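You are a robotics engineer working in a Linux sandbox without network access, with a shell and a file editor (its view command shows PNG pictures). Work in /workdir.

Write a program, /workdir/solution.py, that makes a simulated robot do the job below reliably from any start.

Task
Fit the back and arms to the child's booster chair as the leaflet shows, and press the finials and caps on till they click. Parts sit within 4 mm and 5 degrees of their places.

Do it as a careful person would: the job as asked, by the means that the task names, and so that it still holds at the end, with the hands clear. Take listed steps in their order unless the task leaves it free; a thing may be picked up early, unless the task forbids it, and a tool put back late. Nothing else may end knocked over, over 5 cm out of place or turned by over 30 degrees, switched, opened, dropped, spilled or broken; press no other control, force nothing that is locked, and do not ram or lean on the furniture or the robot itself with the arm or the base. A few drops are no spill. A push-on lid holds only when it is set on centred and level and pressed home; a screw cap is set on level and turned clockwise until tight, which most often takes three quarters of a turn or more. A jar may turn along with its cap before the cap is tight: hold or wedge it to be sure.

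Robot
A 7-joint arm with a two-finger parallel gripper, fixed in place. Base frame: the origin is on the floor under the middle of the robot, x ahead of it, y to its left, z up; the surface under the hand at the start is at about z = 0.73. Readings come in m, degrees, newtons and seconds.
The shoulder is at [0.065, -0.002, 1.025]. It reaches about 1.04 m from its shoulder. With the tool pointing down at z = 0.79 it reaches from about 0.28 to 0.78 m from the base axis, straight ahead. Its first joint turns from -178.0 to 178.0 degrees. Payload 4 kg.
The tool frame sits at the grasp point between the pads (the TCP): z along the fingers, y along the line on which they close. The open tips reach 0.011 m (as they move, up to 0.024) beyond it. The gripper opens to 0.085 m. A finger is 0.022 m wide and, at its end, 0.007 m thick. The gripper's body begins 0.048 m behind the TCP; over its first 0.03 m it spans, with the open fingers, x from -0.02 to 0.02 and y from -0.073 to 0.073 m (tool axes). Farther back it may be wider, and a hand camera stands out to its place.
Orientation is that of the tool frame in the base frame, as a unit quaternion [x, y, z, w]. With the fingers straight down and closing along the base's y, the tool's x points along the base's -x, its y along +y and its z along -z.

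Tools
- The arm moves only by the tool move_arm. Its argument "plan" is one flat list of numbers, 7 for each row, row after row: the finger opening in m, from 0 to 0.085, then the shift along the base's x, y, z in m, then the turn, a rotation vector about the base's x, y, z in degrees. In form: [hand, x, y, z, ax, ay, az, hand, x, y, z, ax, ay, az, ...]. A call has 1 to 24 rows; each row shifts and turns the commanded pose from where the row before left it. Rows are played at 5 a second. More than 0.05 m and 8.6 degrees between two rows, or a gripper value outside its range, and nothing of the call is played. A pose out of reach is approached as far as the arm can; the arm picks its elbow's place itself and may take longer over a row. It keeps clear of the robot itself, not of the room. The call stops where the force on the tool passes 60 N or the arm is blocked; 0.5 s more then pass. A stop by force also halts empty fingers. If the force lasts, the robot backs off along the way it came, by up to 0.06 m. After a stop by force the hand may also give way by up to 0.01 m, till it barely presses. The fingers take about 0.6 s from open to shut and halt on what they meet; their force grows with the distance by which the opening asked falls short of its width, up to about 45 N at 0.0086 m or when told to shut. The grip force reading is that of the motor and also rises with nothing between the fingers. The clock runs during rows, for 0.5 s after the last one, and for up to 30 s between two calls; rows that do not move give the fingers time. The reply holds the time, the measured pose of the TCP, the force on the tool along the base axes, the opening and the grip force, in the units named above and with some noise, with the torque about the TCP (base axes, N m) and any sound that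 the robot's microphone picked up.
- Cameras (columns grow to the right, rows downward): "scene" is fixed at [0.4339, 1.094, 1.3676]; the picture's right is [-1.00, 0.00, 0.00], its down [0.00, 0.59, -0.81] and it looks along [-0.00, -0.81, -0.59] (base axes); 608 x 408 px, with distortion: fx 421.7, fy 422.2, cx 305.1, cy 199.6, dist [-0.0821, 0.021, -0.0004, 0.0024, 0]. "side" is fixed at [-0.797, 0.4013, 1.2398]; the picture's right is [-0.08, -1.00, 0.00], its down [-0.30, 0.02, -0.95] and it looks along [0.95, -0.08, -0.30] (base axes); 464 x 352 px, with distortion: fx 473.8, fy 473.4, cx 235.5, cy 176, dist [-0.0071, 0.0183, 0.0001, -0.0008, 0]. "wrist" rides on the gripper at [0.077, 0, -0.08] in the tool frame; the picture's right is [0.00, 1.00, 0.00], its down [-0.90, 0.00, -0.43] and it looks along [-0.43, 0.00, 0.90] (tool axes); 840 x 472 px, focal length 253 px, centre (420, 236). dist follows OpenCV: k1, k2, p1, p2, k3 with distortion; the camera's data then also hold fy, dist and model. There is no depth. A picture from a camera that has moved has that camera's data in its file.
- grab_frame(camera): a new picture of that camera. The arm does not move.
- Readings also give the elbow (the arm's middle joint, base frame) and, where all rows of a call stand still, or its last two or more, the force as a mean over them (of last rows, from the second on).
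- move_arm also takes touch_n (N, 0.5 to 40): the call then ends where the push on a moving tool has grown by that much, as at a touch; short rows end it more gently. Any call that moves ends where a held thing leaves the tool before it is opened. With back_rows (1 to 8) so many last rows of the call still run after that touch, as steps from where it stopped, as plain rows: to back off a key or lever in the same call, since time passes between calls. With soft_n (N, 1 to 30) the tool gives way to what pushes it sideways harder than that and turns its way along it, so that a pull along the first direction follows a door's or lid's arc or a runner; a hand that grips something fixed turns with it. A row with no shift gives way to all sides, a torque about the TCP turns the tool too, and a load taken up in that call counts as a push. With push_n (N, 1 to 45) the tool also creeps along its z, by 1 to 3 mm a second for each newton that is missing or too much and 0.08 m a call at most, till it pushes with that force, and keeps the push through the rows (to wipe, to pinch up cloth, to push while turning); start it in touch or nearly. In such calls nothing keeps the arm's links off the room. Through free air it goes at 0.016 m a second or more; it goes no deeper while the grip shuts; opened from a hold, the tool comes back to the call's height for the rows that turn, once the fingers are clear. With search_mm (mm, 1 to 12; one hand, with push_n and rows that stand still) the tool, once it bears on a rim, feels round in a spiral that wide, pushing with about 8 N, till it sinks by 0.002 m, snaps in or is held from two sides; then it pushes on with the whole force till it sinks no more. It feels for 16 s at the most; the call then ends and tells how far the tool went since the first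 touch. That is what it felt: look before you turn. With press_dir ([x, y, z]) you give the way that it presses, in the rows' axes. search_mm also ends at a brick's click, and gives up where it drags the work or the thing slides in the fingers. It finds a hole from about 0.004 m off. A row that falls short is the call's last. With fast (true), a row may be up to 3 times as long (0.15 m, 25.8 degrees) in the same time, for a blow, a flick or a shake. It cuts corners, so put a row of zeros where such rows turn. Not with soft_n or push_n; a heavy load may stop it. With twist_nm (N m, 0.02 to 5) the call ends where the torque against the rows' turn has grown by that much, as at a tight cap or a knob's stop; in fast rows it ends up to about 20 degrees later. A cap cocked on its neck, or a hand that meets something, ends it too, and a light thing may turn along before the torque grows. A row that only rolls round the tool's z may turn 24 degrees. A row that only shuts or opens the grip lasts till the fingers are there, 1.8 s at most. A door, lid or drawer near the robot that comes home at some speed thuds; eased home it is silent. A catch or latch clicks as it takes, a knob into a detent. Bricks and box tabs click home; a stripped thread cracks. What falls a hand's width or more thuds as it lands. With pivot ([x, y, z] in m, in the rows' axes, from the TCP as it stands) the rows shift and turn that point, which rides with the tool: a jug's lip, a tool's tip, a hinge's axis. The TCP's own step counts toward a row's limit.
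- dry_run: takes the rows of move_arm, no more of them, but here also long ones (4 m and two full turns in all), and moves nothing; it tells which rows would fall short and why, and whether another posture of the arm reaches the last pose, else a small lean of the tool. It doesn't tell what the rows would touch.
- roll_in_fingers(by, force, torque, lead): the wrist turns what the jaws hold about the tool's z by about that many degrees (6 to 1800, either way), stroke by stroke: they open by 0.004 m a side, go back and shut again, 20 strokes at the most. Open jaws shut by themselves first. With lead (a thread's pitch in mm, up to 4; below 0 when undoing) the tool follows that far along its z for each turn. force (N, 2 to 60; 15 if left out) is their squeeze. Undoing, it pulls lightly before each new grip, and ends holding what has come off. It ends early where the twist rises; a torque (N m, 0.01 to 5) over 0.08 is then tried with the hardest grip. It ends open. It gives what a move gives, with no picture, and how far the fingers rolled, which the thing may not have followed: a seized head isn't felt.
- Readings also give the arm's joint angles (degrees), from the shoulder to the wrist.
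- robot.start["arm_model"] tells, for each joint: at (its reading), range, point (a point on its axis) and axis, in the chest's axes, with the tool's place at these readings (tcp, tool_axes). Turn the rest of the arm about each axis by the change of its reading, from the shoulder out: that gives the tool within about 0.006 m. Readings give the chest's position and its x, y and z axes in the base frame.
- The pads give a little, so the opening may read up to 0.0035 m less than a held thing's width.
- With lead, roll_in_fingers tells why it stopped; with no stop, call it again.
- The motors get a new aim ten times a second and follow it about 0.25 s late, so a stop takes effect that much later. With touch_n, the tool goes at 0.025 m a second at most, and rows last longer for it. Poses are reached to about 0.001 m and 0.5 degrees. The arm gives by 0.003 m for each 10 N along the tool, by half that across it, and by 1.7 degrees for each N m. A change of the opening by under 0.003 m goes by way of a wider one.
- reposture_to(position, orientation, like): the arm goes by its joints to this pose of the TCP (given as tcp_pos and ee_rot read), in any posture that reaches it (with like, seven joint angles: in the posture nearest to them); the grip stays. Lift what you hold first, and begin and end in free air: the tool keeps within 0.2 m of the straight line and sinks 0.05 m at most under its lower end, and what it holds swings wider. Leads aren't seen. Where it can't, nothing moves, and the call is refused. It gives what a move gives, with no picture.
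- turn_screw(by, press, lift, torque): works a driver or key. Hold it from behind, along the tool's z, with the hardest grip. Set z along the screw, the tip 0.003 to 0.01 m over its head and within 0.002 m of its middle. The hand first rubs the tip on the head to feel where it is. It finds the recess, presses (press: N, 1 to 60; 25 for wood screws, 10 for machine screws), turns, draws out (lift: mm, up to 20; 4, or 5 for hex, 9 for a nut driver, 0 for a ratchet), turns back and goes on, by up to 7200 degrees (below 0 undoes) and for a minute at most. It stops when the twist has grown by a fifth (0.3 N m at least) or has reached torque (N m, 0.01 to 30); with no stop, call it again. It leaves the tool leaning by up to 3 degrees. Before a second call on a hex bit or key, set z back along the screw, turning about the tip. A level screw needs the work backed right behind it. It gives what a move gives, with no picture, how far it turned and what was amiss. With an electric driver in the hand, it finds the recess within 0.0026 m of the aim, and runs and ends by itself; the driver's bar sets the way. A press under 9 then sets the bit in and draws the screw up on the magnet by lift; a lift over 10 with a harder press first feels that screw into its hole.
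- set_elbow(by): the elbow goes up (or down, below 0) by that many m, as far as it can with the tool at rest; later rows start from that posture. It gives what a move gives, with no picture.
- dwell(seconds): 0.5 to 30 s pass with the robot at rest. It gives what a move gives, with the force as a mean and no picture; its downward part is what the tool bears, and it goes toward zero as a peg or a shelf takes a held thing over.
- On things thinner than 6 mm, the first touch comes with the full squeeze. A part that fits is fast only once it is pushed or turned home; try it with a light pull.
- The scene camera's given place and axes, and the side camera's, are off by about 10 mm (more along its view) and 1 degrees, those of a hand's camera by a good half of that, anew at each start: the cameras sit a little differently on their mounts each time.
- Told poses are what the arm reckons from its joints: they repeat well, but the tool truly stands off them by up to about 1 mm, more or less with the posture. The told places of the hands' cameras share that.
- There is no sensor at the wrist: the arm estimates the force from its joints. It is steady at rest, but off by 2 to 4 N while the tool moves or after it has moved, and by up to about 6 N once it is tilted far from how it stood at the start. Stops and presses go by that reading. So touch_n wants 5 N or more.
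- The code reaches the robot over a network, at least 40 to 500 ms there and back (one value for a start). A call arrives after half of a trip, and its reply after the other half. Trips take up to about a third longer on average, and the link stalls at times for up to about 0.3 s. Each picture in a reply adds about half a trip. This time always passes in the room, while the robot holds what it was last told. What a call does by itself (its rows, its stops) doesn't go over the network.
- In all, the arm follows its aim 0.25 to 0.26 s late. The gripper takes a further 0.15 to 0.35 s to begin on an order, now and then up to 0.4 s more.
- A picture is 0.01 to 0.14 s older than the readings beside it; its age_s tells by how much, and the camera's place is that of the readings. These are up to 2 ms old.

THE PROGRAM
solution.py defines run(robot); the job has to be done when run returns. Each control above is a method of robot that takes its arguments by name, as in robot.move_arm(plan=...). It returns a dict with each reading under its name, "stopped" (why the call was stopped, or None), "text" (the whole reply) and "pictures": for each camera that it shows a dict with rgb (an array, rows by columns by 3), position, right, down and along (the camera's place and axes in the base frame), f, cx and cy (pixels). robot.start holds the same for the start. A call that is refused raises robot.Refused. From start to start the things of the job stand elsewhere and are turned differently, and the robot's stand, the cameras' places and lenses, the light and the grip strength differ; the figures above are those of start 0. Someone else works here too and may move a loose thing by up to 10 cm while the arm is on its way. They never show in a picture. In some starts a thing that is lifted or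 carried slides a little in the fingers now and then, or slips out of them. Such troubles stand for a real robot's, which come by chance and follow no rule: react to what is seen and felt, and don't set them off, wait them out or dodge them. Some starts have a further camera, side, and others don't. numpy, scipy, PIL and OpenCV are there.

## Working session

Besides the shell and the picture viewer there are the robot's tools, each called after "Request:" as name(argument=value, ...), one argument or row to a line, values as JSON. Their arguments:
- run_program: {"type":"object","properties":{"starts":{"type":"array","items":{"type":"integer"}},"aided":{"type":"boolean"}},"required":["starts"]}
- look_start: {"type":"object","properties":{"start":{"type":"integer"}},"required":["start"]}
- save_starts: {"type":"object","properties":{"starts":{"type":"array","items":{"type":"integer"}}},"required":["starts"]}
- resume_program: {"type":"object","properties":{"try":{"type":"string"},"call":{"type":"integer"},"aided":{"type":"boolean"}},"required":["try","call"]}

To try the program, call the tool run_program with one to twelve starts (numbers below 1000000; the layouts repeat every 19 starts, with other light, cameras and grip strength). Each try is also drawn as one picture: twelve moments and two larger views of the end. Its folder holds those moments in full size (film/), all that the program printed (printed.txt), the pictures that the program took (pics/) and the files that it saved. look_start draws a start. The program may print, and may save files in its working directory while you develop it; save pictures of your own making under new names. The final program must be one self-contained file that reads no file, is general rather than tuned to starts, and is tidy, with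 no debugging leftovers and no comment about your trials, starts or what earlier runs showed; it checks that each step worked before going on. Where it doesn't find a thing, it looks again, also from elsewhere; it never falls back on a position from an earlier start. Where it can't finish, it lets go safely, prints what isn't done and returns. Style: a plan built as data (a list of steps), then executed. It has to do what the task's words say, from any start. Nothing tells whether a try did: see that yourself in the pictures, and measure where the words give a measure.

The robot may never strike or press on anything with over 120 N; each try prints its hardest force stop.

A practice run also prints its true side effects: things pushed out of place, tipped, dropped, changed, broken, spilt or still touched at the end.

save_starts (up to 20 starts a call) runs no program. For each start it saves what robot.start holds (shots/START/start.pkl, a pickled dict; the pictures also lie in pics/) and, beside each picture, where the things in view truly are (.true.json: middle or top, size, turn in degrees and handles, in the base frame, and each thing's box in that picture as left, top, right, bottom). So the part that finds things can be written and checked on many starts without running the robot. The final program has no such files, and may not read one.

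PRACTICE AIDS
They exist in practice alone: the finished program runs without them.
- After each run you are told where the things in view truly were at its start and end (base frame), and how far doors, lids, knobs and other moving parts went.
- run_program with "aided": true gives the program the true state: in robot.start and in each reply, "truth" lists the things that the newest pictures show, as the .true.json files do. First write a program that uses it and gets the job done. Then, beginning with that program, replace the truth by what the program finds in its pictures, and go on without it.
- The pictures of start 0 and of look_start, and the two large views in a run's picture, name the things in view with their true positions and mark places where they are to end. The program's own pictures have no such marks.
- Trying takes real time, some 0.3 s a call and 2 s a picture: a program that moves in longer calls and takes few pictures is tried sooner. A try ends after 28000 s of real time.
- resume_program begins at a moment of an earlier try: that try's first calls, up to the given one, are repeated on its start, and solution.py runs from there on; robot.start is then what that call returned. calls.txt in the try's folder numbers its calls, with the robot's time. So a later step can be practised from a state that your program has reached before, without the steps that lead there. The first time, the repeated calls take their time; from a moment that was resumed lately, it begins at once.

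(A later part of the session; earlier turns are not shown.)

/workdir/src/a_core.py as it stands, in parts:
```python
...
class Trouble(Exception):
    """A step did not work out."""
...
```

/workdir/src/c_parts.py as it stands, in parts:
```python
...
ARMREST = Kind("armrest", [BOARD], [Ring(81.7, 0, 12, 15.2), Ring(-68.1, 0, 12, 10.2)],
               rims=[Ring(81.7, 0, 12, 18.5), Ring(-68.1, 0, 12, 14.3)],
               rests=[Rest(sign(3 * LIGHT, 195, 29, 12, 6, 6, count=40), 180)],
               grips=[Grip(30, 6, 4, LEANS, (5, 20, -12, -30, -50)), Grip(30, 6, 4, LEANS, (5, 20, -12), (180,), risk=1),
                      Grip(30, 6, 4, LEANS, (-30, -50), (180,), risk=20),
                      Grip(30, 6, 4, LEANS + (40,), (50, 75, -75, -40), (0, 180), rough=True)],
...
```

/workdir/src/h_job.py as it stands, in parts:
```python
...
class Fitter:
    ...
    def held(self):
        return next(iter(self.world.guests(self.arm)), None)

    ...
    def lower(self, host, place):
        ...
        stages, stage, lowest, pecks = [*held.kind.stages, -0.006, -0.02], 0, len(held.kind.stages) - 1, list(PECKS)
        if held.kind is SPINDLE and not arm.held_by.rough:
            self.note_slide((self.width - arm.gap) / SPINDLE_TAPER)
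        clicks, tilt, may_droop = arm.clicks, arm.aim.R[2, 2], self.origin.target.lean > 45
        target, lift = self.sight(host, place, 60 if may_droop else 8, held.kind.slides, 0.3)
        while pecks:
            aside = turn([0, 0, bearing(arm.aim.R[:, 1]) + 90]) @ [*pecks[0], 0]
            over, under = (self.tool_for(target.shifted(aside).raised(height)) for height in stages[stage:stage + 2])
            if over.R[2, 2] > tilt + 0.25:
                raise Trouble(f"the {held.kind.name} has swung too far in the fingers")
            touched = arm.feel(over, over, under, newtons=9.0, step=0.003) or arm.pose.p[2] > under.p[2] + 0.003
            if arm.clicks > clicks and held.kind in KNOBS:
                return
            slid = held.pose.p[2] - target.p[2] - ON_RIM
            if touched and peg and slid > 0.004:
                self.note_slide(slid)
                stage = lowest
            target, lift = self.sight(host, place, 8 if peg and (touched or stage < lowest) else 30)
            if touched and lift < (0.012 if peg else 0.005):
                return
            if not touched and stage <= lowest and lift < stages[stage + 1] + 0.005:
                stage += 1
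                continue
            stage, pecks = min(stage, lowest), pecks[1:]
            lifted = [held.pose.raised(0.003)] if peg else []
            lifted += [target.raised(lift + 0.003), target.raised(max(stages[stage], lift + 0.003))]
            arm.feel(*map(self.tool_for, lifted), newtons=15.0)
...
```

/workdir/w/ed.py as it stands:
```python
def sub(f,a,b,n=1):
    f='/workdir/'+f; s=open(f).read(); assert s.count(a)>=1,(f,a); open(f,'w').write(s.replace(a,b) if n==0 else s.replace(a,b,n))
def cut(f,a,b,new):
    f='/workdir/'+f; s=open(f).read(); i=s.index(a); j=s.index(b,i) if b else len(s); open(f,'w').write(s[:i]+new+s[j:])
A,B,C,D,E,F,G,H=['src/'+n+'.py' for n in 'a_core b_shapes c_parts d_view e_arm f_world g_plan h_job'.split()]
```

```bash
cd /workdir; cat src/g_plan.py
```

```text
# --------------------------------------------------------------------------- choosing grasps and ways

TIP_GAP = 0.0015
DETOURS = np.array([(reach * np.sin(a), reach * np.cos(a), rise) for rise in (0, 0.025, 0.06, 0.1, 0.15, 0.2, 0.26)
                    for reach, count in ((0, 1), (0.05, 8), (0.12, 8), (0.22, 8))
                    for a in np.arange(count) * np.pi / 4])[1:]


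# A way to move a thing: where it lands, the tool in its axes before and after the fingers shut, and what it lands in.
Choice = namedtuple("Choice", "cost thing target grasp hold grip host", defaults=[None] * 6)
NO_WAY = Choice(np.inf)


def cheapest(choices):
    return min(choices, key=lambda choice: choice.cost, default=NO_WAY)


def sight_lines(tools, point):
    """The directions from the hand's camera to the point at these tool poses, in the tool's axes."""
    return unit(np.einsum("...ij,...i->...j", tools.R, point - tools.p) - CAMERA)


class Planner:
    """Weighs ways to handle things; with unrest it varies its grasps, so as not to repeat one that has failed."""

    def __init__(self, world, kin):
        self.world, self.kin, self.unrest, self.chance = world, kin, 0.0, np.random.default_rng(0)

    def strain(self, poses, rise):
        """How awkward these tool poses are for the arm, also when raised; infinite if out of reach."""
        slack = np.minimum(self.kin.slack(poses), self.kin.slack(poses.raised(rise)))
        strain = 3 * (1 - np.minimum(slack, 1)) ** 2 + (self.kin.joints(poses)[6] / 130) ** 2 + 9 * (1 + poses.R[..., 2, 2])
        return np.where(slack > 0, strain, np.inf)

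    def cost(self, poses, opening, rise, ignoring=(), wanted=True):
        """The strain, and how tight it is for the open hand on its way down to these poses."""
        cost, body = np.where(wanted, self.strain(poses, rise), np.inf), hand_balls(opening)
        body, fine = body[body[:, 2] < fingertip(opening) - 0.01], np.isfinite(cost)
        if fine.any():
            stops = (poses[fine].raised(dz) for dz in (0, 0.02, 0.04, 0.065))
            gaps = np.min([self.world.clearance(stop.carry(body), ignoring) for stop in stops], axis=0)
            cost[fine] += np.where(gaps > 0.002, (np.maximum(0.01 - gaps, 0) / 0.003) ** 2, np.inf)
        return cost + self.unrest * (self.chance.random(cost.shape) - 0.5)

    def over_floor(self, poses, grip):
        """These tool poses, lifted till the fingertips clear what is under them."""
        half = grip.opening / 2 + 0.005
        tips = [[x, y, fingertip(grip.width), 0] for x in (-0.011, 0.011) for y in (-half, half)]
        tips = poses.carry(np.array(tips))[..., :3]
        lift = np.maximum((self.world.floor(tips) + TIP_GAP - tips[..., 2]).max(-1), 0)
        return poses.shifted(lift[..., None] * (UP - poses.R[..., 2, 1:2] * poses.R[..., 1]))

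    def picks(self, thing, rough=False):
        """The ways to take the thing as it lies: for each grip, their costs and the tool in the thing's axes."""
        if isinstance(thing.host, Arm):
            grip, holds = thing.host.held_by, gather([thing.place.inverse()])
            return [(grip, np.zeros(1), holds, holds)] if rough or not grip.rough else []
        grips = [grip for grip in thing.kind.grips if rough or not grip.rough]
        picks = [pick for grip in grips for pick in self.picks_by(grip, thing)]
        if rough and not picks:
            return [pick for grip in grips for pick in self.picks_by(grip.narrowed(), thing)]
        return picks

    def picks_by(self, grip, thing):
        aimed = thing.pose * thing.kind.spins[None] * grip.grasps[:, None]
        poses, slope = self.over_floor(aimed, grip), abs(aimed.R[..., 2, :])
        corner = [0.011, 0 if thing.kind.round else -grip.width / 2, fingertip(grip.width) - grip.depth]
        bite = slope @ corner - (poses.p - aimed.p)[..., 2]
        costs = self.cost(poses, grip.opening, 0.05, wanted=(bite > 0.002) & (slope[..., 1] < 0.51))
        costs += grip.costs[:, None] + 40 * slope[..., 1] ** 2
        ways = np.nonzero(costs.min(1) < np.inf)[0]
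        if len(ways):
            best = ways, costs[ways].argmin(1)
            holds = (thing.kind.spins[best[1]] * grip.holds[ways]).shifted((poses.p - aimed.p)[best] @ thing.pose.R)
            yield grip, costs[best], thing.pose.inverse() * poses[best], holds

    def choose(self, thing, picks, target, rise):
        """The best of the picks for setting the thing down at the target, with its foot in the camera's sight."""
        choices, spins = [], thing.kind.spins
        foot = target(np.vstack([thing.kind.balls[:4, :3] + 0.029 * UP, 0.009 * heading(np.arange(0, 360, 45))]))
        hiders = self.world.hiders(thing, self.world.seat) + [0, 0, 0, 0.002]
        for grip, costs, grasps, holds in picks:
            poses = target * spins[None] * holds[:, None]
            lifted = self.over_floor(poses, grip)
            level = (abs(poses.R[..., 2, 1]) < 0.27) & (norm(lifted.p - poses.p) < 0.006)
            costs = costs[:, None] + self.cost(lifted, grip.opening, rise, [thing], level) + 40 * poses.R[..., 2, 1] ** 2
            if target.lean < 45:
                _, down, along = np.moveaxis(sight_lines(poses, target.p) @ CAMERA_AXES, -1, 0)
                costs += 20 * (down < -0.75 * along)
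            for at in zip(*np.nonzero(costs < costs.min() + 8)):
                costs[at] += 8 * behind(hiders, poses[at](CAMERA), foot).mean()
            way, spin = np.unravel_index(costs.argmin(), costs.shape)
            choices.append(Choice(costs.min(), thing, target * spins[spin], grasps[way], holds[way], grip))
        return cheapest(choices)

    def direct(self, thing, target):
        """The best way to bring the thing straight to its place on the chair."""
        return self.choose(thing, self.picks(thing), target, thing.kind.stages[0])

    def pressing(self, thing):
        """The best pose of the shut fingers on top of the thing."""
        top = at_height(thing.middle, thing.pose(thing.kind.solids[0].top)[2])
        yaw, pitch = (v.ravel() for v in np.meshgrid(np.arange(-150, 151, 30), (0, 10, 20)))
        R = hand(self.kin.outward(top) + yaw, pitch)
        tools = Pose(top - fingertip(0.0) * R[..., 2], R)
        return tools[self.cost(tools, 0.0, 0.03, [thing]).argmin()]

    def free_spots(self, thing, rest):
        """Poses with room round them at which the thing may lie, the handiest first."""
        yaws = range(0, 360, 30) if rest.period else (0,)
        side, radius, yaw = (v.ravel() for v in np.meshgrid(np.arange(-60, 61, 3), np.arange(0.38, 0.69, 0.025), yaws))
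        side = side + self.kin.outward(self.world.seat.pose.p)
        middle = rest.pose(thing.kind.middle) * [1, 1, 0]
        spots = Pose.flat(at_height(self.kin.shoulder, TABLE) + radius[:, None] * heading(side), side + yaw)
        poses = spots * rest.pose.shifted(-middle)
        room = self.world.room(poses.carry(thing.kind.balls), [thing])
        costs = apart(spots.p, thing.middle) / 0.1 + (0.04 - room) / 0.005 + abs(radius - 0.55) / 0.1
        order = [i for i in np.argsort(costs) if room[i] > 0.012]
        while order:
            yield poses[order[0]]
            order = [i for i in order if apart(spots.p[i], spots.p[order[0]]) > 0.05 or yaw[i] != yaw[order[0]]]

    def parking(self, thing, picks, target):
        """The best way to set the thing down in the rack or on the table so that it can go on from there to the target."""
        if not picks:
            return NO_WAY
        choices, before, rack, balls = [], (thing.pose, thing.host), self.world.rack, thing.kind.balls
        holes = [pose for host, pose in self.world.free_holes(thing.kind, exact=True)
                 if host is rack and self.world.gaps(pose.carry(balls), np.ones(len(balls)), [thing, rack]) > 0.005]
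        for host, spots in [(rack, holes)] + [(None, self.free_spots(thing, rest)) for rest in thing.kind.rests[:2]]:
            tried = 0
            for spot in islice(spots, 60):
                choice = self.choose(thing, picks, spot, thing.kind.stages[0] if host else 0.03)
                if choice.cost < np.inf:
                    thing.put(spot, host)
                    onward = self.direct(thing, target).cost
                    thing.put(*before)
                    choices.append(choice._replace(cost=choice.cost + min(onward, 40) + tried / 4, host=host))
                    tried += 1
                    if tried > min(4 * cheapest(choices).cost - 8, 30):
                        break
        return cheapest(choices)

    def access(self, thing):
        """The cost of taking the part if no other loose part were there."""
        with self.world.imagining(less=[t for t in self.world.spare() if t is not thing]):
            return min((costs.min() for _, costs, *_ in self.picks(thing, rough=True)), default=np.inf)

    def blocker(self, thing):
        """A loose part that keeps the hand from the thing; None if moving parts would not help."""
        others = [t for t in self.world.spare() if t is not thing]
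        others.sort(key=lambda t: t.distance(thing.balls[:, :3]).min())
        for count in range(min(len(others), 8) + 1):
            with self.world.imagining(less=others[:count]):
                if self.picks(thing, rough=True):
                    return others[count - 1] if count else None
        return None

    def viewpoints(self, point):
        """Tool poses from which the camera sees the point from all sides, each as near as there is room for."""
        body, hidden = hand_balls(0.0), self.world.hiders() * [1, 1, 1, 0.9]
        hidden = hidden[norm(hidden[:, :3] - point) > hidden[:, 3] + 0.005]
        body_off_camera = body[norm(body[:, :3] - CAMERA) > body[:, 3] + 0.02] + [0, 0, 0, 0.008]
        grid = np.meshgrid((0.17, 0.23, 0.3), (42, 55, 68), range(-120, 121, 30), (0, 20, 40))
        far, steep, yaw, pitch = (v.ravel() for v in grid)
        level, height = far * np.cos(np.radians(steep)), far * np.sin(np.radians(steep))
        out, poses = self.kin.outward(point), []
        for side in out + np.array([180, 120, 60, 0, -60, -120]):
            eyes = point + np.outer(level, heading(side)) + np.outer(height, UP)
            tools = Pose(eyes, hand(out + yaw, pitch)) * Pose(-CAMERA)
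            rays = sight_lines(tools, point)
            right, down, along = (rays @ CAMERA_AXES).T
            costs = self.strain(tools, 0.0) + far / 0.02 + steep / 6 + (1 - along) * 6
            wanted = (abs(right) < 1.2 * along) & (abs(down) < 0.7 * along) & np.isfinite(costs)
            wanted &= ~behind(body_off_camera, CAMERA, CAMERA + rays) & ~behind(hidden, point, eyes)
            wanted[wanted] = self.world.clearance(tools[wanted].carry(body)) > 0.025
            if wanted.any():
                poses.append(tools[np.where(wanted, costs, np.inf).argmin()])
        return poses

    def free_way(self, thing, shifts, fixed):
        """How many of these shifts a thing has room for; the seat needn't mind loose parts, apart from the fixed ones."""
        world, balls = self.world, thing.balls
        movable = [t for t in world.spare() if thing is world.seat and t.host is None and t not in fixed]
        if thing is world.seat:
            balls = np.pad(thing.pose(PLANK.rim) * [1, 1, 0] + (TABLE + 0.008) * UP, ((0, 0), (0, 1)))
        balls, ground = balls + np.pad(shifts, ((0, 0), (0, 1)))[:, None], world.ground
        inland = np.minimum(ground.chart.read(ground.edge, balls) + 0.016, ground.chart.read(ground.clutter, balls))
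        room = world.gaps(balls, inland, [thing, *world.guests(thing), *movable])
        return np.cumprod(room >= min(room[0] - 0.002, 0.035 if thing.kind is ARMREST else 0.006)).sum()

    def shoves(self, thing, length, wanted=lambda way: True, fixed=()):
        """The ways to push or drag a thing that lies flat on the table by this length, or as far as there is room."""
        world, frame = self.world, thing.level
        if thing.host or abs(frame.local(thing.balls[:, :3])[:, 2]).max() > 0.03:
            return
        for hook in thing.kind.hooks:
            start = self.cost(frame * hook.tools, hook.opening, 0.05, [thing]) + hook.risk
            if start.min() == np.inf or (hook.handle and not world.standing_at(frame * hook.handle)):
                continue
            tools, start, ways = frame * hook.tools[start < np.inf], start[start < np.inf], heading(frame.yaw + hook.ways)
            for way in filter(wanted, ways):
                shifts = np.outer(np.arange(0, length + 0.005, 0.005), way)
                shifts = shifts[:self.free_way(thing, shifts, fixed)]
                poses = Pose.flat(shifts, 0 * shifts[:, 0])[:, None] * tools[None]
                costs = np.maximum.accumulate(self.cost(poses, hook.opening, 0.05, [thing, *world.guests(thing)]))
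                costs = np.maximum(costs, start) + (0 if hook.handle else 50 * (1 - way @ ways[0]))
                step, tool = np.unravel_index((costs - np.arange(len(shifts))[:, None]).argmin(), costs.shape)
                if step > 1:
                    grasp = thing.pose.inverse() * tools[tool]
                    yield Choice(costs[step, tool], thing, thing.pose.shifted(shifts[step]), grasp, grip=hook)

    def drawing(self, thing, length):
        """The best way to bring the thing this much nearer to the robot, or as much as there is room for."""
        inward = unit((self.kin.shoulder - thing.pose.p) * [1, 1, 0])
        return cheapest(choice._replace(cost=choice.cost + abs(length - (choice.target.p - thing.pose.p) @ inward) / 0.005)
                        for choice in self.shoves(thing, 1.05 * length, lambda way: way @ inward > 0.6))

    def freeing(self, thing):
        """The best way to shift the part, or the seat beside it, so that the hand can get at the part."""
        world, choices = self.world, []
        away = thing.middle - world.seat.pose.p
        for choice in [*self.shoves(thing, 0.07), *self.shoves(world.seat, 0.08, lambda way: way @ away < 0.05, [thing])]:
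            before = choice.thing.pose
            choice.thing.put(choice.target)
            choices.append(choice._replace(cost=choice.cost + self.access(thing) + self.too_far() / 0.01))
            choice.thing.put(before)
        return cheapest(choices)

    def trail(self, target):
        """The seat halfway to this pose and at it."""
        return [Thing(SEAT, Pose(p, target.R)) for p in np.linspace(self.world.seat.pose.p, target.p, 3)[1:]]

    def in_way(self, target):
        """A loose part that the seat would run into on its way to this pose, or None."""
        seats = [self.world.seat, *self.trail(target)]
        for thing in self.world.spare():
            now, *later = ((seat.distance(thing.balls[:, :3]) - thing.balls[:, 3]).min() for seat in seats)
            if thing.host is None and min(later) < min(now - 0.002, 0.015):
                return thing
        return None

    def too_far(self):
        """How much nearer the seat has to be for the arm to reach all its places."""
        seat = self.world.seat.pose
        places = [(kind, place) for kind, place in CHAIR if not self.world.standing_at(seat * place)]
        for length in np.arange(0, 0.25, 0.005):
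            nearer = seat.shifted(-length * heading(self.kin.outward(seat.p)))
            tools = [(nearer * place * kind.spins[None] * kind.grips[0].holds[:, None], kind.stages[0])
                     for kind, place in places]
            if all(self.kin.slack(poses.raised(rise))[(poses.R[..., 2, 2] < -0.93)].max() > 0.15 for poses, rise in tools):
                return length
        return 0.0


class Route:
    """The quickest clear way for the hand (body, as balls) from start to goal, by up to two detour points.

    Its legs are straight in polar poses; rows are shorter where it is tight."""

    def __init__(self, world, kin, start, goal, body, ignoring=()):
        self.world, self.kin, self.body, self.ignoring = world, kin, body, ignoring
        self.ends = gather([start, goal])
        self.gaps, self.least = world.clearance(self.ends.carry(body), ignoring), min(0.0, *kin.slack(self.ends)) - 0.01
        first, last = kin.polar(start), kin.polar(goal)
        for self.margin in (0.016, 0.007):
            for stops in self.ways(first, last):
                legs = [self.leg(a, b) for a, b in zip(stops, stops[1:])]
                if all(legs):
                    self.rows = [pose for leg in legs for pose in leg + leg[-1:]][:-1]
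                    return
        raise NoWay("there is no clear way")

    def ways(self, first, last):
        """The stops of ways that look clear at a few places, the quickest first."""
        yield [first, last]
        a, b = self.detours(first), self.detours(last)
        out, home = (self.length(end, vias) + 1.5 * (np.arange(len(vias)) > 0) for end, vias in ((first, a), (last, b)))
        lengths = (out[:, None] + self.length(a[:, None], b[None]) + home).ravel()
        order = np.argsort(lengths)
        order = order[self.kin.slack(self.kin.pose((a[:, None] + b[None]).reshape(-1, 6)[order] / 2)) > self.least]
        for batch in range(0, min(len(order), 6000), 150):
            pairs = np.column_stack(np.unravel_index(order[batch:batch + 150], (len(a), len(b))))
            for i, j in pairs[self.looks_clear(a[pairs[:, 0]], b[pairs[:, 1]])]:
                yield [first, *(vias[k] for vias, k in ((a, i), (b, j)) if k > 0), last]

    def detours(self, end):
        """One end of the way and the points round it; the hand may come upright there, and leans out where it must."""
        kin, vias = self.kin, end + np.pad(DETOURS * [np.degrees(1 / end[1]), 1, 1], ((0, 0), (0, 3)))
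        if norm(end[4:]) > 24:
            vias = np.vstack([vias, vias * [1, 1, 1, 1, 0, 0]])
        for _ in range(4):
            vias[norm(kin.wrist(kin.pose(vias))) > kin.upper + kin.fore - 0.015, 4:] += 7 * heading(end[3])[:2]
        return np.vstack([end, vias[self.looks_clear(np.tile(end, (len(vias), 1)), vias)]])

    def looks_clear(self, a, b):
        left = np.arange(len(a))
        for share in (0.5, 0.2, 0.8, 1.0, 0.35, 0.65, 0.1, 0.9):
            if len(left):
                left = left[self.room(a[left] + share * (b[left] - a[left])) >= 0]
        return left

    def room(self, polars):
        """The clearance at these poses; below zero where it is less than is wanted there."""
        poses = self.kin.pose(polars)
        wanted = np.minimum(self.margin, (self.gaps - 0.002 + 0.15 * norm(poses.p[:, None] - self.ends.p)).min(1))
        clear = self.world.clearance(poses.carry(self.body), self.ignoring)
        return np.where((clear >= wanted) & (self.kin.slack(poses) > self.least), np.maximum(clear, 0), -1)

    @staticmethod
    def length(a, b):
        """How many rows a leg takes at full speed."""
        d, radius = b - a, (a[..., 1] + b[..., 1]) / 2
        shift = np.hypot(np.radians(d[..., 0]) * radius, norm(d[..., 1:3]))
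        return np.maximum(shift / 0.046, np.hypot(d[..., 0] + d[..., 3], norm(d[..., 4:])) / 8.0)

    def leg(self, a, b):
        rows = self.length(a, b)
        shares = np.linspace(0, 1, int(5 * rows) + 2)
        clear = self.room(a + np.outer(shares, b - a))
        if clear.min() < 0:
            return None
        pace = np.cumsum(np.r_[0, np.maximum(1, 0.025 / np.maximum(clear[1:], 0.006))]) * shares[1] * rows
        shares = np.interp(np.linspace(0, pace[-1], int(pace[-1]) + 2)[1:], pace, shares)
        return list(self.kin.pose(a + np.outer(shares, b - a)))
```

```bash
cd /workdir/w; cp -r ../src src_old11; python3 - <<'E'
from ed import *
sub(H,'''            if over.R[2, 2] > tilt + 0.25:
                raise Trouble(f"the {held.kind.name} has swung too far in the fingers")
''','''            if over.R[2, 2] > tilt + 0.25:
                break
''')
sub(H,'''if touched and lift < (0.012 if peg else 0.005):''','''if touched and lift < (0.012 if peg or held.kind is ARMREST else 0.005):''')
E
cd ..; grep -n "==\|!!\|FORCED\|blocked\|stopped" runs/046_start225/dev.txt | cut -c1-190 | tail -60
```

```text
499:[244 439.0] == press (state 76) seat  0
501:[245 441.3] == let_go (state 77)  seat
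504:[247 444.5] == verify (state 78) spindle
509:[248 444.5] == fit (state 79) spindle 
510:[248 444.5] == take (state 80) cost 1.6 spindle 0 None
519:[254 455.7] == set_down (state 81) cost 1.6 spindle 0 seat
521:[255 459.3] == lower (state 82) seat 
531:[259 466.9]   move 14 {'touch_n': 9.0} [0.6447 0.9258] [ 46 -63   0   0] F [-0.8, 0.2, 1.9] T [-0.07, -0.25, 0.09] gap 9.2 elb 13 stopped in row 14: TOUCH; the commanded pose now lies on
536:[260 466.9] == press (state 83) seat  0
538:[261 469.2] == let_go (state 84)  seat
541:[263 472.6] == verify (state 85) spindle
546:[264 472.6] == fit (state 86) spindle 
547:[264 472.6] == take (state 87) cost 2.2 spindle 0 None
556:[270 484.1] == set_down (state 88) cost 2.2 spindle 0 seat
557:[270 484.1]    FORCED DROP
559:[271 488.6] !!  set_down forced drop
560:[271 488.6] !!  fit forced drop
561:[271 488.6] == recover (state 89)
564:[273 491.4] == search (state 90)
577:[283 505.2] == look_closely (state 91) spindle
588:[292 539.3] == fit (state 92) spindle 
589:[292 539.3] == rearrange (state 93) spindle 
590:[292 539.3] == take (state 94) cost 16.3 spindle 2 rack
598:[298 563.0] == set_down (state 95) cost 16.3 spindle 2 rack
601:[300 572.9] == lower (state 96) rack 
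611:[304 580.9]   move 15 {'touch_n': 9.0} [0.5712 0.8042] [  14 -132  -62    1] F [0.1, 0.7, 0.9] T [-0.13, -0.15, -0.07] gap 13.6 elb -169 stopped in row 10: TOUCH; the commanded pose now 
621:[308 586.8]   move 15 {'touch_n': 9.0} [0.5717 0.8032] [  13 -131  -66    1] F [-0.4, 0.0, 1.2] T [-0.04, -0.19, -0.01] gap 13.6 elb -176 the upper arm leant on something, up to 36 N har
631:[312 592.5]   move 15 {'touch_n': 9.0} [0.5701 0.8035] [  13 -132  -63    0] F [-1.9, 0.0, 1.3] T [-0.09, -0.1, -0.14] gap 13.6 elb -172 hardest press of base, trunk or arm so far: 35 N 
641:[316 597.7]   move 14 {'touch_n': 9.0} [0.5712 0.804 ] [  14 -132  -63    0] F [-0.2, 0.4, 1.1] T [-0.14, -0.09, 0.09] gap 13.6 elb -174 hardest press of base, trunk or arm so far: 35 N 
651:[320 603.1]   move 14 {'touch_n': 9.0} [0.5719 0.8044] [  14 -132  -61    0] F [-0.4, -0.6, 1.5] T [-0.07, -0.09, 0.09] gap 13.6 elb -164 hardest press of base, trunk or arm so far: 35 N
661:[324 608.4]   move 14 {'touch_n': 9.0} [0.5696 0.804 ] [  14 -132  -61    0] F [0.7, 0.1, 1.0] T [0.0, -0.11, 0.13] gap 13.6 elb -166 hardest press of base, trunk or arm so far: 35 N sto
671:[328 614.5]   move 15 {'touch_n': 9.0} [0.5687 0.7917] [  13 -131  -61    0] F [0.8, 0.2, 0.4] T [-0.21, 0.05, 0.18] gap 13.2 elb -166 hardest press of base, trunk or arm so far: 35 N st
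674:[329 614.5] !!  lower the rack is not where it was
675:[329 614.5] !!  set_down the rack is not where it was
676:[329 614.5] !!  rearrange the rack is not where it was
677:[329 614.5] !!  fit the rack is not where it was
678:[329 614.5] == recover (state 97)
680:[330 616.7] == search (state 98)
694:[341 636.8] == fit (state 99) spindle 
695:[341 636.8] == rearrange (state 100) spindle 
696:[341 636.8] == take (state 101) cost 9.5 spindle 2 rack
697:[341 636.8] == set_down (state 102) cost 9.5 spindle 2 rack
699:[343 644.0]   move 5  [0.847  0.8344] [  60 -122  -66  -12] F [0.6, 0.1, 1.4] T [-0.12, -0.05, 0.15] gap 13.6 elb -50 the forearm leant on something, up to 22 N hardest press of base, tr
700:[343 644.0] !!  set_down a move ended early (stopped in row 3: the arm was blocked (forearm on something outside); the commanded pose is now the measured one)
701:[343 644.0] !!  rearrange a move ended early (stopped in row 3: the arm was blocked (forearm on something outside); the commanded pose is now the measured one)
702:[343 644.0] !!  fit a move ended early (stopped in row 3: the arm was blocked (forearm on something outside); the commanded pose is now the measured one)
703:[343 644.0] == recover (state 103)
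705:[344 645.8] == search (state 104)
717:[354 664.4] == fit (state 105) spindle 
718:[354 664.4] == rearrange (state 106) spindle 
719:[354 664.4] == take (state 107) cost 14.7 spindle 2 rack
720:[354 664.4] == set_down (state 108) cost 14.7 spindle 2 rack
724:[357 673.5] == lower (state 109) rack 
744:[365 688.3]   move 10 {'touch_n': 9.0} [0.811 0.793] [  64 -124  -54    1] F [0.9, -0.8, 1.7] T [0.1, -0.15, 0.15] gap 13.6 elb -26 hardest press of base, trunk or arm so far: 35 N stops
749:[366 688.3] == press (state 110) rack  0
751:[367 690.5] == let_go (state 111)  rack
754:[369 695.1] == take (state 112) cost 3.9 spindle 0 None
759:[372 703.1] !!  take the rack is not where it was
760:[372 703.1] !!  fit the rack is not where it was
761:[372 703.1] == give_up (state 113)
```

```bash
cd /workdir; sed -n 556,745p runs/046_start225/dev.txt | grep -v "true-held\|PIC" | cut -c1-260 | awk 'NR<=62 || NR>=100' | head -120; ls runs/046_start225 runs/046_start225/film | head -40
```

```text
[270 484.1] == set_down (state 88) cost 2.2 spindle 0 seat
[270 484.1]    FORCED DROP
[271 488.6]   move 17  [0.6526 0.9672] [33 69  0  0] F [0.8, -0.6, 0.2] T [0.07, 0.01, 0.03] gap 17.6 elb -20
[271 488.6] !!  set_down forced drop
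[271 488.6] !!  fit forced drop
[271 488.6] == recover (state 89)
[272 490.0]   move 1  [0.6529 0.968 ] [33 69  0  0] F [1.0, -0.5, 0.1] T [0.05, 0.05, 0.01] gap 35.6 elb -21
[273 491.4]   move 3  [0.6522 1.0281] [34 69  0  0] F [1.1, -0.3, -0.4] T [-0.06, 0.12, 0.1] gap 35.6 elb -14
[273 491.4] == search (state 90)
[274 494.5]   move 11  [0.4101 1.0808] [19  0 15  0] F [1.7, -0.2, 0.4] T [-0.06, 0.17, 0.13] gap 0.0 elb -5
[276 496.7]   move 4  [0.5497 1.0795] [22  0 30  0] F [-0.2, 0.1, 0.1] T [-0.03, -0.01, 0.01] gap 0.0 elb -5
[278 499.5]   move 8  [0.5505 1.0809] [59  0 30  0] F [0.6, -0.2, 0.3] T [0.0, 0.03, 0.07] gap 0.0 elb -22
[280 501.5]   move 4  [0.4095 1.0796] [61  0 15  0] F [1.2, 0.9, 0.3] T [-0.17, 0.06, 0.04] gap 0.0 elb -10
[282 505.2]   move 12  [0.6003 1.0493] [ 39 -70   0   0] F [0.0, 0.1, 0.7] T [-0.05, 0.0, 0.05] gap 0.0 elb 2
[283 505.2]     find_rack True
[283 505.2]     find_fallen spindle [0.666 0.439 0.759] lean 74 None TRUE e1 t74
[283 505.2] == look_closely (state 91) spindle
[284 524.8]   move 3  [0.5807 0.9256] [ 43 -98   0   0] F [0.1, 0.0, 0.4] T [-0.01, -0.07, 0.12] gap 0.0 elb 16
[286 529.9]   move 17  [0.8027 0.811 ] [ 47 -10  20   0] F [-0.1, 0.6, 0.4] T [-0.19, -0.05, -0.08] gap 0.0 elb -17
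[288 533.4]   move 8  [0.7655 0.7972] [28 38 21  0] F [-0.2, 0.5, 0.2] T [-0.04, -0.17, 0.12] gap 0.0 elb -66
[290 536.1]   set_ 0 {'by': 0.15} [0.7656 0.7974] [28 38 20  0] F [0.8, 0.7, -0.5] T [-0.09, -0.03, 0.1] gap 0.0 elb -30 out of reach, approached as far as the arm can: row 1
[291 539.3]   move 11  [0.6215 0.8579] [ 20 -14  20   0] F [0.6, 0.4, 1.1] T [0.05, 0.06, 0.05] gap 0.0 elb 38
[292 539.3]     find_fallen spindle [0.665 0.438 0.759] lean 75 None TRUE e1 t74
[292 539.3] == fit (state 92) spindle 
[292 539.3] == rearrange (state 93) spindle 
[292 539.3] == take (state 94) cost 16.3 spindle 2 rack
[293 555.4]   move 11  [0.7888 0.8228] [36  0 25  0] F [1.3, -0.5, -1.0] T [0.13, -0.13, 0.02] gap 26.8 elb 11
[294 555.4]     fit spindle 1 sup 0.79 ends 0.23 n 119 [-0.1 -0.7  0.3 -0.6  0.  -0.1] lean 74.9
[295 556.8]   move 1  [0.7885 0.8189] [36  0 25  0] F [0.8, -0.2, 1.5] T [0.01, 0.05, 0.02] gap 26.8 elb 9
[296 560.0]   move 12 {'touch_n': 9.0} [0.7886 0.7601] [36  0 25  0] F [0.5, -1.1, 1.2] T [0.09, 0.16, 0.21] gap 26.8 elb 9
[297 561.6]   move 1  [0.7888 0.7606] [36  0 25  0] F [1.1, -0.7, 1.1] T [0.1, 0.24, 0.19] gap 13.6 elb 9
[298 563.0]   move 3  [0.7886 0.8006] [36  0 25  0] F [0.6, 0.3, -0.3] T [0.03, -0.06, 0.13] gap 13.6 elb 9
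[298 563.0] == set_down (state 95) cost 16.3 spindle 2 rack
[299 570.0]   move 24  [0.574  1.0203] [  31 -132  -13    0] F [0.4, -1.2, 0.9] T [0.19, -0.05, 0.06] gap 13.6 elb 62
[300 572.9]   move 6  [0.5724 0.827 ] [  14 -132  -50    0] F [1.0, 0.4, -1.3] T [-0.04, -0.03, 0.06] gap 13.6 elb -121
[300 572.9] == lower (state 96) rack 
[301 572.9]     fit chair 1 sup 0.86 ends 0.73 n 139 [ 0.5 -0.7  0.7  0.  -0.  -0.1] lean 0.0
[301 572.9]     held spindle sup 0.87 ends 0.09 n 63 pads [-0.9  0.3 -0. ] origin [ 2.3 -0.  -4.1] [ 0.5 14.1 -0.7] lean 14.2 z 0.7976
[302 577.5]   move 14 {'touch_n': 9.0} [0.5727 0.8112] [  14 -132  -64    1] F [0.8, 0.1, 1.6] T [-0.27, 0.06, 0.12] gap 13.6 elb -175
[303 577.5]     fit chair 1 sup 0.89 ends 0.54 n 95 [-1.2  0.   1.6 -0.   0.1 -0.4] lean 0.1
[303 577.5]     held spindle sup 0.87 ends 0.11 n 63 pads [0.  0.2 0. ] origin [-0.5  0.2  0.8] [-0.1 -2.6  0.1] lean 2.7 z 0.7847
[304 580.9]   move 15 {'touch_n': 9.0} [0.5712 0.8042] [  14 -132  -62    1] F [0.1, 0.7, 0.9] T [-0.13, -0.15, -0.07] gap 13.6 elb -169 stopped in row 10: TOUCH; the commanded pose now lies on the row's line, as far along as the tool got
[305 580.9]     fit chair 1 sup 0.91 ends 0.52 n 75 [0.5 0.7 1.5 0.  0.1 0.3] lean 0.1
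[305 580.9]     held spindle sup 0.94 ends 0.08 n 53 pads [ 0.4 -0.2  0. ] origin [ 1.5 -0.2 -1.8] [-0.   5.9  0. ] lean 6.0 z 0.7765
[306 583.5]   move 6 {'touch_n': 15.0} [0.5709 0.8113] [  14 -132  -68    0] F [-0.2, -0.2, -0.8] T [0.28, -0.27, 0.08] gap 13.6 elb -183 the upper arm leant on something, up to 31 N hardest press of base, trunk or arm so far: 31 N
[307 583.5]     fit chair 1 sup 0.93 ends 0.48 n 59 [-0.8 -0.5  1.6  0.   0.1  0.6] lean 0.1
[307 583.5]     held spindle sup 0.88 ends 0.09 n 60 pads [-0.5 -0.  -0. ] origin [-0.8  0.1  0.6] [-0.1 -1.8  0.2] lean 1.8 z 0.7856
[308 586.8]   move 15 {'touch_n': 9.0} [0.5717 0.8032] [  13 -131  -66    1] F [-0.4, 0.0, 1.2] T [-0.04, -0.19, -0.01] gap 13.6 elb -176 the upper arm leant on something, up to 36 N hardest press of base, trunk or arm so far: 35 N stopped in row 10: TOUCH; th
[309 586.8]     fit chair 1 sup 1.00 ends 0.14 n 21 [ 1.6  0.3  1.3 -0.   0.1  0.1] lean 0.1
[309 586.8]     held spindle sup 0.94 ends 0.07 n 49 pads [ 0.9 -0.1  0.1] origin [ 0.6 -0.1  0.5] [ 0.  -1.3 -0. ] lean 1.1 z 0.7762
[310 589.2]   move 5 {'touch_n': 15.0} [0.5716 0.8121] [  14 -132  -66    1] F [-0.1, 0.2, -0.9] T [0.1, -0.11, -0.03] gap 13.6 elb -178 hardest press of base, trunk or arm so far: 35 N
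[311 589.2]     fit chair 1 sup 0.94 ends 0.54 n 79 [-2.4 -0.2  1.4  0.   0.1  0.1] lean 0.1
[311 589.2]     held spindle sup 0.88 ends 0.10 n 60 pads [-0.6  0.2 -0.1] origin [-0.9  0.3  0.4] [-0.2 -1.4  0.2] lean 2.6 z 0.7857
[312 592.5]   move 15 {'touch_n': 9.0} [0.5701 0.8035] [  13 -132  -63    0] F [-1.9, 0.0, 1.3] T [-0.09, -0.1, -0.14] gap 13.6 elb -172 hardest press of base, trunk or arm so far: 35 N stopped in row 9: TOUCH; the commanded pose now lies on the row's line, as
[313 592.5]     fit chair 1 sup 0.93 ends 0.44 n 60 [ 0.8 -0.2  1.4 -0.   0.1 -0.4] lean 0.1
[313 592.5]     held spindle sup 0.96 ends 0.07 n 50 pads [0.4 0.1 0. ] origin [0.3 0.  0.3] [ 0.2 -0.9 -0.3] lean 0.8 z 0.7760
[314 594.7]   move 4 {'touch_n': 15.0} [0.5713 0.8127] [  14 -132  -63    0] F [0.7, 0.1, -1.6] T [0.18, -0.07, 0.12] gap 13.6 elb -171 hardest press of base, trunk or arm so far: 35 N
[315 594.7]     fit chair 1 sup 0.80 ends 0.44 n 99 [ 0.   0.2  1.4  0.   0.1 -0.2] lean 0.1
[315 594.7]     held spindle sup 0.88 ends 0.11 n 58 pads [-0.4 -0.2 -0. ] origin [-0.6 -0.   0.2] [-0.2 -0.6  0.3] lean 1.4 z 0.7856
[316 597.7]   move 14 {'touch_n': 9.0} [0.5712 0.804 ] [  14 -132  -63    0] F [-0.2, 0.4, 1.1] T [-0.14, -0.09, 0.09] gap 13.6 elb -174 hardest press of base, trunk or arm so far: 35 N stopped in row 8: TOUCH; the commanded pose now lies on the row's line, as
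[317 597.7]     fit chair 1 sup 0.98 ends 0.55 n 64 [0.2 0.1 1.3 0.  0.1 0.3] lean 0.1
[317 597.7]     held spindle sup 0.94 ends 0.07 n 52 pads [0.6 0.2 0. ] origin [0.5 0.2 0.2] [-0.  -0.5  0. ] lean 1.9 z 0.7764
[343 644.0]   move 5  [0.847  0.8344] [  60 -122  -66  -12] F [0.6, 0.1, 1.4] T [-0.12, -0.05, 0.15] gap 13.6 elb -50 the forearm leant on something, up to 22 N hardest press of base, trunk or arm so far: 35 N stops so far: 1 stopped in row 3: the arm was bloc
[343 644.0] !!  set_down a move ended early (stopped in row 3: the arm was blocked (forearm on something outside); the commanded pose is now the measured one)
[343 644.0] !!  rearrange a move ended early (stopped in row 3: the arm was blocked (forearm on something outside); the commanded pose is now the measured one)
[343 644.0] !!  fit a move ended early (stopped in row 3: the arm was blocked (forearm on something outside); the commanded pose is now the measured one)
[343 644.0] == recover (state 103)
[344 645.8]   move 5  [0.8466 0.9229] [  60 -122  -66  -12] F [-0.5, -0.3, -0.7] T [0.15, -0.09, -0.03] gap 13.6 elb -51 the forearm leant on something, up to 5 N hardest press of base, trunk or arm so far: 35 N stops so far: 1
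[344 645.8] == search (state 104)
[345 651.2]   move 20  [0.4093 1.078 ] [22  0 15  0] F [1.9, -0.2, 0.0] T [0.0, 0.09, 0.06] gap 13.6 elb -13 hardest press of base, trunk or arm so far: 35 N stops so far: 1
[347 654.1]   move 4  [0.5502 1.0798] [25  0 30  0] F [1.0, -0.4, 0.7] T [0.04, 0.16, 0.01] gap 13.6 elb -43 hardest press of base, trunk or arm so far: 35 N stops so far: 1
[349 657.6]   move 8  [0.5505 1.0799] [62  0 30  0] F [0.7, -0.9, 0.2] T [0.22, -0.05, 0.13] gap 13.6 elb -64 hardest press of base, trunk or arm so far: 35 N stops so far: 1
[351 660.6]   move 4  [0.4094 1.0795] [64  0 15  0] F [0.9, 0.9, 0.8] T [-0.19, 0.05, 0.09] gap 13.6 elb -27 hardest press of base, trunk or arm so far: 35 N stops so far: 1
[353 664.4]   move 12  [0.5996 1.0503] [ 42 -70   0   0] F [0.2, 0.3, 0.1] T [0.0, -0.11, 0.15] gap 13.6 elb -36 hardest press of base, trunk or arm so far: 35 N stops so far: 1
[354 664.4]     find_rack True
[354 664.4] == fit (state 105) spindle 
[354 664.4] == rearrange (state 106) spindle 
[354 664.4] == take (state 107) cost 14.7 spindle 2 rack
[354 664.4] == set_down (state 108) cost 14.7 spindle 2 rack
[355 669.9]   move 12  [0.7908 0.8882] [  63 -123  -48   -4] F [0.1, 0.5, -0.7] T [-0.04, -0.1, 0.09] gap 13.6 elb -82 hardest press of base, trunk or arm so far: 35 N stops so far: 1
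[356 672.1]   set_ 0 {'by': 0.15} [0.7906 0.8879] [  63 -123  -48   -4] F [0.0, 0.2, -1.3] T [0.17, -0.12, 0.13] gap 13.6 elb -25 out of reach, approached as far as the arm can: row 1 hardest press of base, trunk or arm so far: 35 N stops so far: 1
[357 673.5]   move 2  [0.8188 0.8253] [  63 -123  -60    0] F [-1.2, 0.6, -0.6] T [0.1, -0.13, 0.12] gap 13.6 elb -30 hardest press of base, trunk or arm so far: 35 N stops so far: 1
[357 673.5] == lower (state 109) rack 
[358 673.5]     fit chair 1 sup 0.24 ends 0.22 n 165 [ 1.4 -5.4  0.2  0.  -0.1 -3.5] lean 0.1
[358 673.5]     held spindle sup 0.77 ends 0.09 n 65 pads [ 1.  -0.1  0.1] origin [ 1.9 -0.5 -1.3] [ 0.6  4.5 -0.8] lean 4.6 z 0.7962
[359 677.0]   move 9 {'touch_n': 9.0} [0.8209 0.8192] [  64 -124  -64    0] F [-0.3, -1.3, -1.1] T [0.12, -0.14, 0.13] gap 13.6 elb -35 the forearm leant on something, up to 12 N hardest press of base, trunk or arm so far: 35 N stops so far: 1
[360 677.0]     fit chair 1 sup 0.28 ends 0.11 n 170 [ 4.1  3.2 -0.5 -0.   0.   1.5] lean 0.0
[360 677.0]     held spindle sup 0.58 ends 0.05 n 56 pads [0.4 0.5 0. ] origin [-2.8  1.4  5. ] [-0.8 -8.8  0.9] lean 8.8 z 0.7742
[361 680.0]   move 8 {'touch_n': 15.0} [0.8122 0.8235] [  64 -124  -55    0] F [0.6, -0.6, -2.8] T [0.29, 0.18, 0.03] gap 13.6 elb -29 the forearm leant on something, up to 12 N hardest press of base, trunk or arm so far: 35 N stops so far: 1
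[362 680.0]     fit chair 1 sup 0.31 ends 0.16 n 152 [ 0.7 -4.4  0.1 -0.  -0.1 -3.8] lean 0.1
[362 680.0]     held spindle sup 0.53 ends 0.06 n 63 pads [-0.1 -0.8  0. ] origin [-0.5 -1.6  0.6] [ 0.8 -1.1 -0.8] lean 1.3 z 0.7760
[363 684.7]   move 17 {'touch_n': 9.0} [0.8138 0.7962] [  64 -124  -55    1] F [-1.0, -0.1, -1.1] T [0.15, -0.12, 0.14] gap 13.6 elb -29 hardest press of base, trunk or arm so far: 35 N stops so far: 1
[364 684.7]     fit chair 1 sup 0.28 ends 0.15 n 140 [ 1.6  6.9 -1.1 -0.   0.1  4.2] lean 0.1
[364 684.7]     held spindle sup 0.74 ends 0.06 n 35 pads [ 0.1 -0.6  0. ] origin [-0.5 -0.8  0.7] [ 0.2 -1.3 -0.2] lean 2.3 z 0.7486
[365 688.3]   move 10 {'touch_n': 9.0} [0.811 0.793] [  64 -124  -54    1] F [0.9, -0.8, 1.7] T [0.1, -0.15, 0.15] gap 13.6 elb -26 hardest press of base, trunk or arm so far: 35 N stops so far: 1 stopped in row 10: TOUCH; the commanded pose now lies on the ro
runs/046_start225:
calls.txt
dev.bin
dev.pkl
dev.txt
film
film.png
pics
printed.txt
solution.py

runs/046_start225/film:
00_0s.png
01_23s.png
02_67s.png
03_91s.png
04_116s.png
05_172s.png
06_216s.png
07_302s.png
08_374s.png
09_462s.png
10_654s.png
11_707s.png
```

View /workdir/runs/046_start225/film.png

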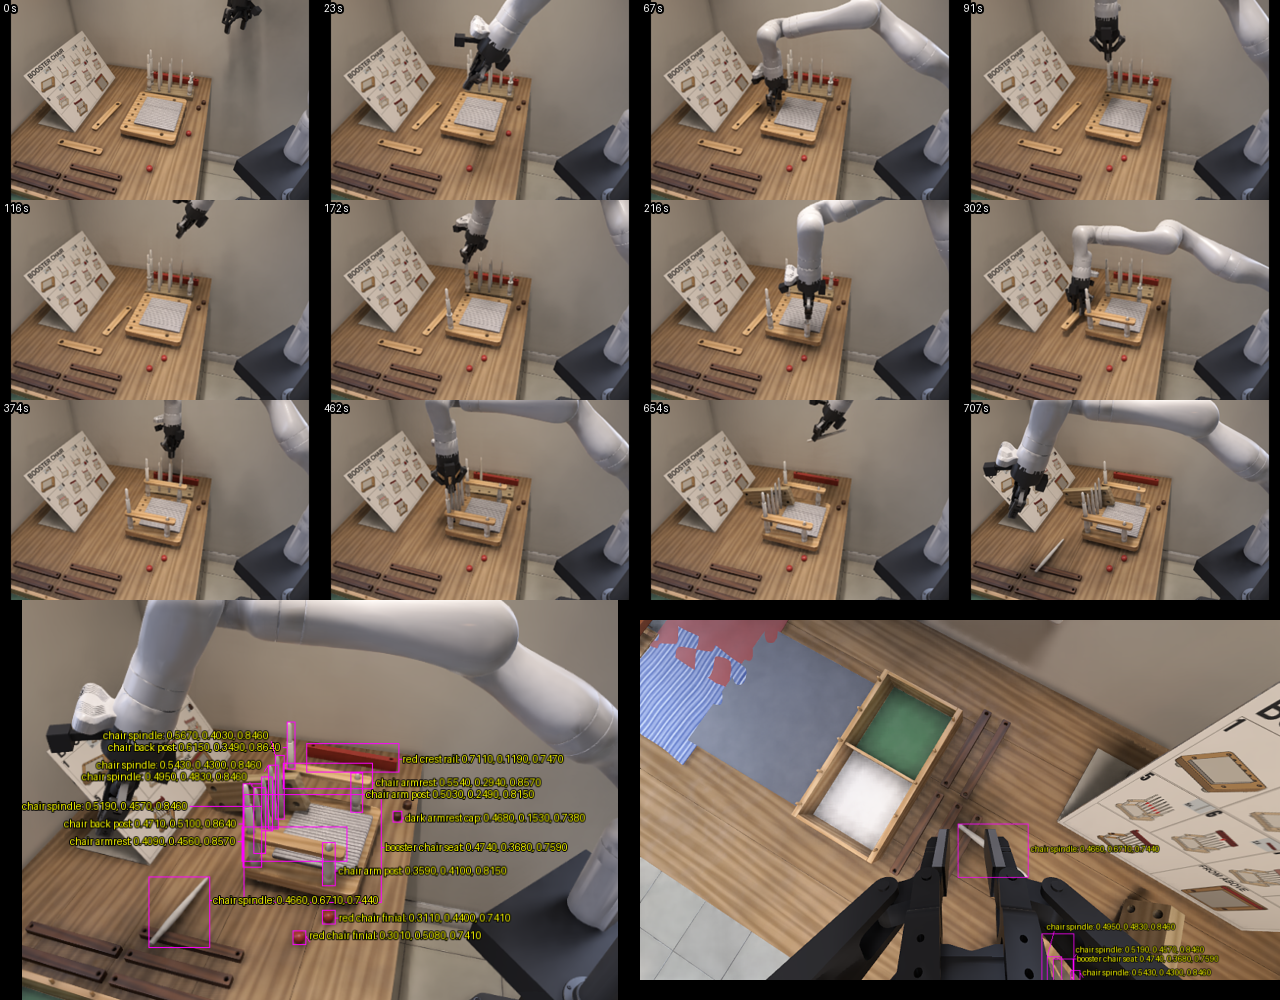

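```bash
cd /workdir; sed -n 670,700p runs/046_start225/dev.txt | grep -v "true-held\|PIC" | cut -c1-330; cat w/pv.py; cat w/t2.py
```

```text
[328 614.5]   move 15 {'touch_n': 9.0} [0.5687 0.7917] [  13 -131  -61    0] F [0.8, 0.2, 0.4] T [-0.21, 0.05, 0.18] gap 13.2 elb -166 hardest press of base, trunk or arm so far: 35 N stopped in row 13: TOUCH; the commanded pose now lies on the row's line, as far along as the tool got
[329 614.5]     fit chair 1 sup 0.00 ends 0.00 n 0 [0. 0. 0. 0. 0. 0.] lean 0.0
[329 614.5] !!  lower the rack is not where it was
[329 614.5] !!  set_down the rack is not where it was
[329 614.5] !!  rearrange the rack is not where it was
[329 614.5] !!  fit the rack is not where it was
[329 614.5] == recover (state 97)
[330 616.7]   move 5  [0.5683 0.8823] [  14 -131  -61    0] F [-0.2, 0.2, -4.8] T [0.08, -0.08, -0.04] gap 13.6 elb -140 hardest press of base, trunk or arm so far: 35 N
[330 616.7] == search (state 98)
[331 619.1]   set_ 0 {'by': 0.15} [0.5689 0.883 ] [  14 -131  -61    0] F [0.5, 0.1, -3.1] T [0.04, 0.1, -0.01] gap 13.6 elb -43 out of reach, approached as far as the arm can: row 1 hardest press of base, trunk or arm so far: 35 N
[332 624.5]   move 23  [0.4095 1.0797] [19  0 15  0] F [0.9, 0.3, -4.9] T [-0.01, -0.03, 0.04] gap 13.6 elb -9 hardest press of base, trunk or arm so far: 35 N
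[334 627.3]   move 4  [0.55   1.0807] [22  0 30  0] F [-0.6, 0.6, -3.4] T [-0.2, -0.08, 0.02] gap 13.6 elb -20 hardest press of base, trunk or arm so far: 35 N
[336 630.1]   move 8  [0.5508 1.0802] [59  0 30  0] F [1.1, -1.1, 0.5] T [0.11, 0.06, 0.2] gap 13.6 elb -40 hardest press of base, trunk or arm so far: 35 N
[338 633.1]   move 4  [0.4093 1.0795] [61  0 15 -1] F [1.2, -0.3, 0.7] T [0.02, 0.11, 0.09] gap 13.6 elb -18 hardest press of base, trunk or arm so far: 35 N
[340 636.8]   move 12  [0.6003 1.0494] [ 39 -70   0   0] F [-0.2, -1.1, 1.1] T [0.21, -0.06, 0.0] gap 13.6 elb -15 hardest press of base, trunk or arm so far: 35 N
[341 636.8]     find_seat True
[341 636.8]     find_rack True
[341 636.8] == fit (state 99) spindle 
[341 636.8] == rearrange (state 100) spindle 
[341 636.8] == take (state 101) cost 9.5 spindle 2 rack
[341 636.8] == set_down (state 102) cost 9.5 spindle 2 rack
[342 642.8]   move 10  [0.8336 0.8443] [  59 -119  -62  -11] F [-0.3, -1.9, 1.1] T [0.11, -0.21, 0.01] gap 13.6 elb -49 hardest press of base, trunk or arm so far: 35 N
[343 644.0]   move 5  [0.847  0.8344] [  60 -122  -66  -12] F [0.6, 0.1, 1.4] T [-0.12, -0.05, 0.15] gap 13.6 elb -50 the forearm leant on something, up to 22 N hardest press of base, trunk or arm so far: 35 N stops so far: 1 stopped in row 3: the arm was blocked (forearm on something outside); the commanded pose is now the meas
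[343 644.0] !!  set_down a move ended early (stopped in row 3: the arm was blocked (forearm on something outside); the commanded pose is now the measured one)
from lib import *
run,i=sys.argv[1],[int(a) for a in sys.argv[2].split(',')]
D=dev(run); ims=[]
for j in i:
    v,W=devview(D,j)
    names=sys.argv[3].split(',') if len(sys.argv)>3 else None
    items=[(t.kind,t.pose) for t in W.things if names is None or t.kind.name in names]
    ims.append(draw(v,items,size=(1200,700) if len(i)==1 else (700,450),box=None if names else (0,0,840,472)))
H=max(m.shape[0] for m in ims); Wd=max(m.shape[1] for m in ims)
ims=[cv2.copyMakeBorder(m,0,H-m.shape[0],0,Wd-m.shape[1],0) for m in ims]
if len(ims)>1:
    if len(ims)%2: ims.append(0*ims[0])
    im=np.vstack([np.hstack(ims[k:k+2]) for k in range(0,len(ims),2)])
else: im=ims[0]
cv2.imwrite('a.png',im)
from lib import *
from maps import wmap
ims=[]
for a in sys.argv[1:]:
    run,i=a.split(':'); D=dev(run); W=devworld(D,D['states'][int(i)]); K=W.kin
    ims.append(wmap(W,K,S=560,title=a,extra=[t for t in W.spare() if t.kind in PEGS and t.host is None]))
cv2.imwrite('a.png',np.hstack(ims))
```

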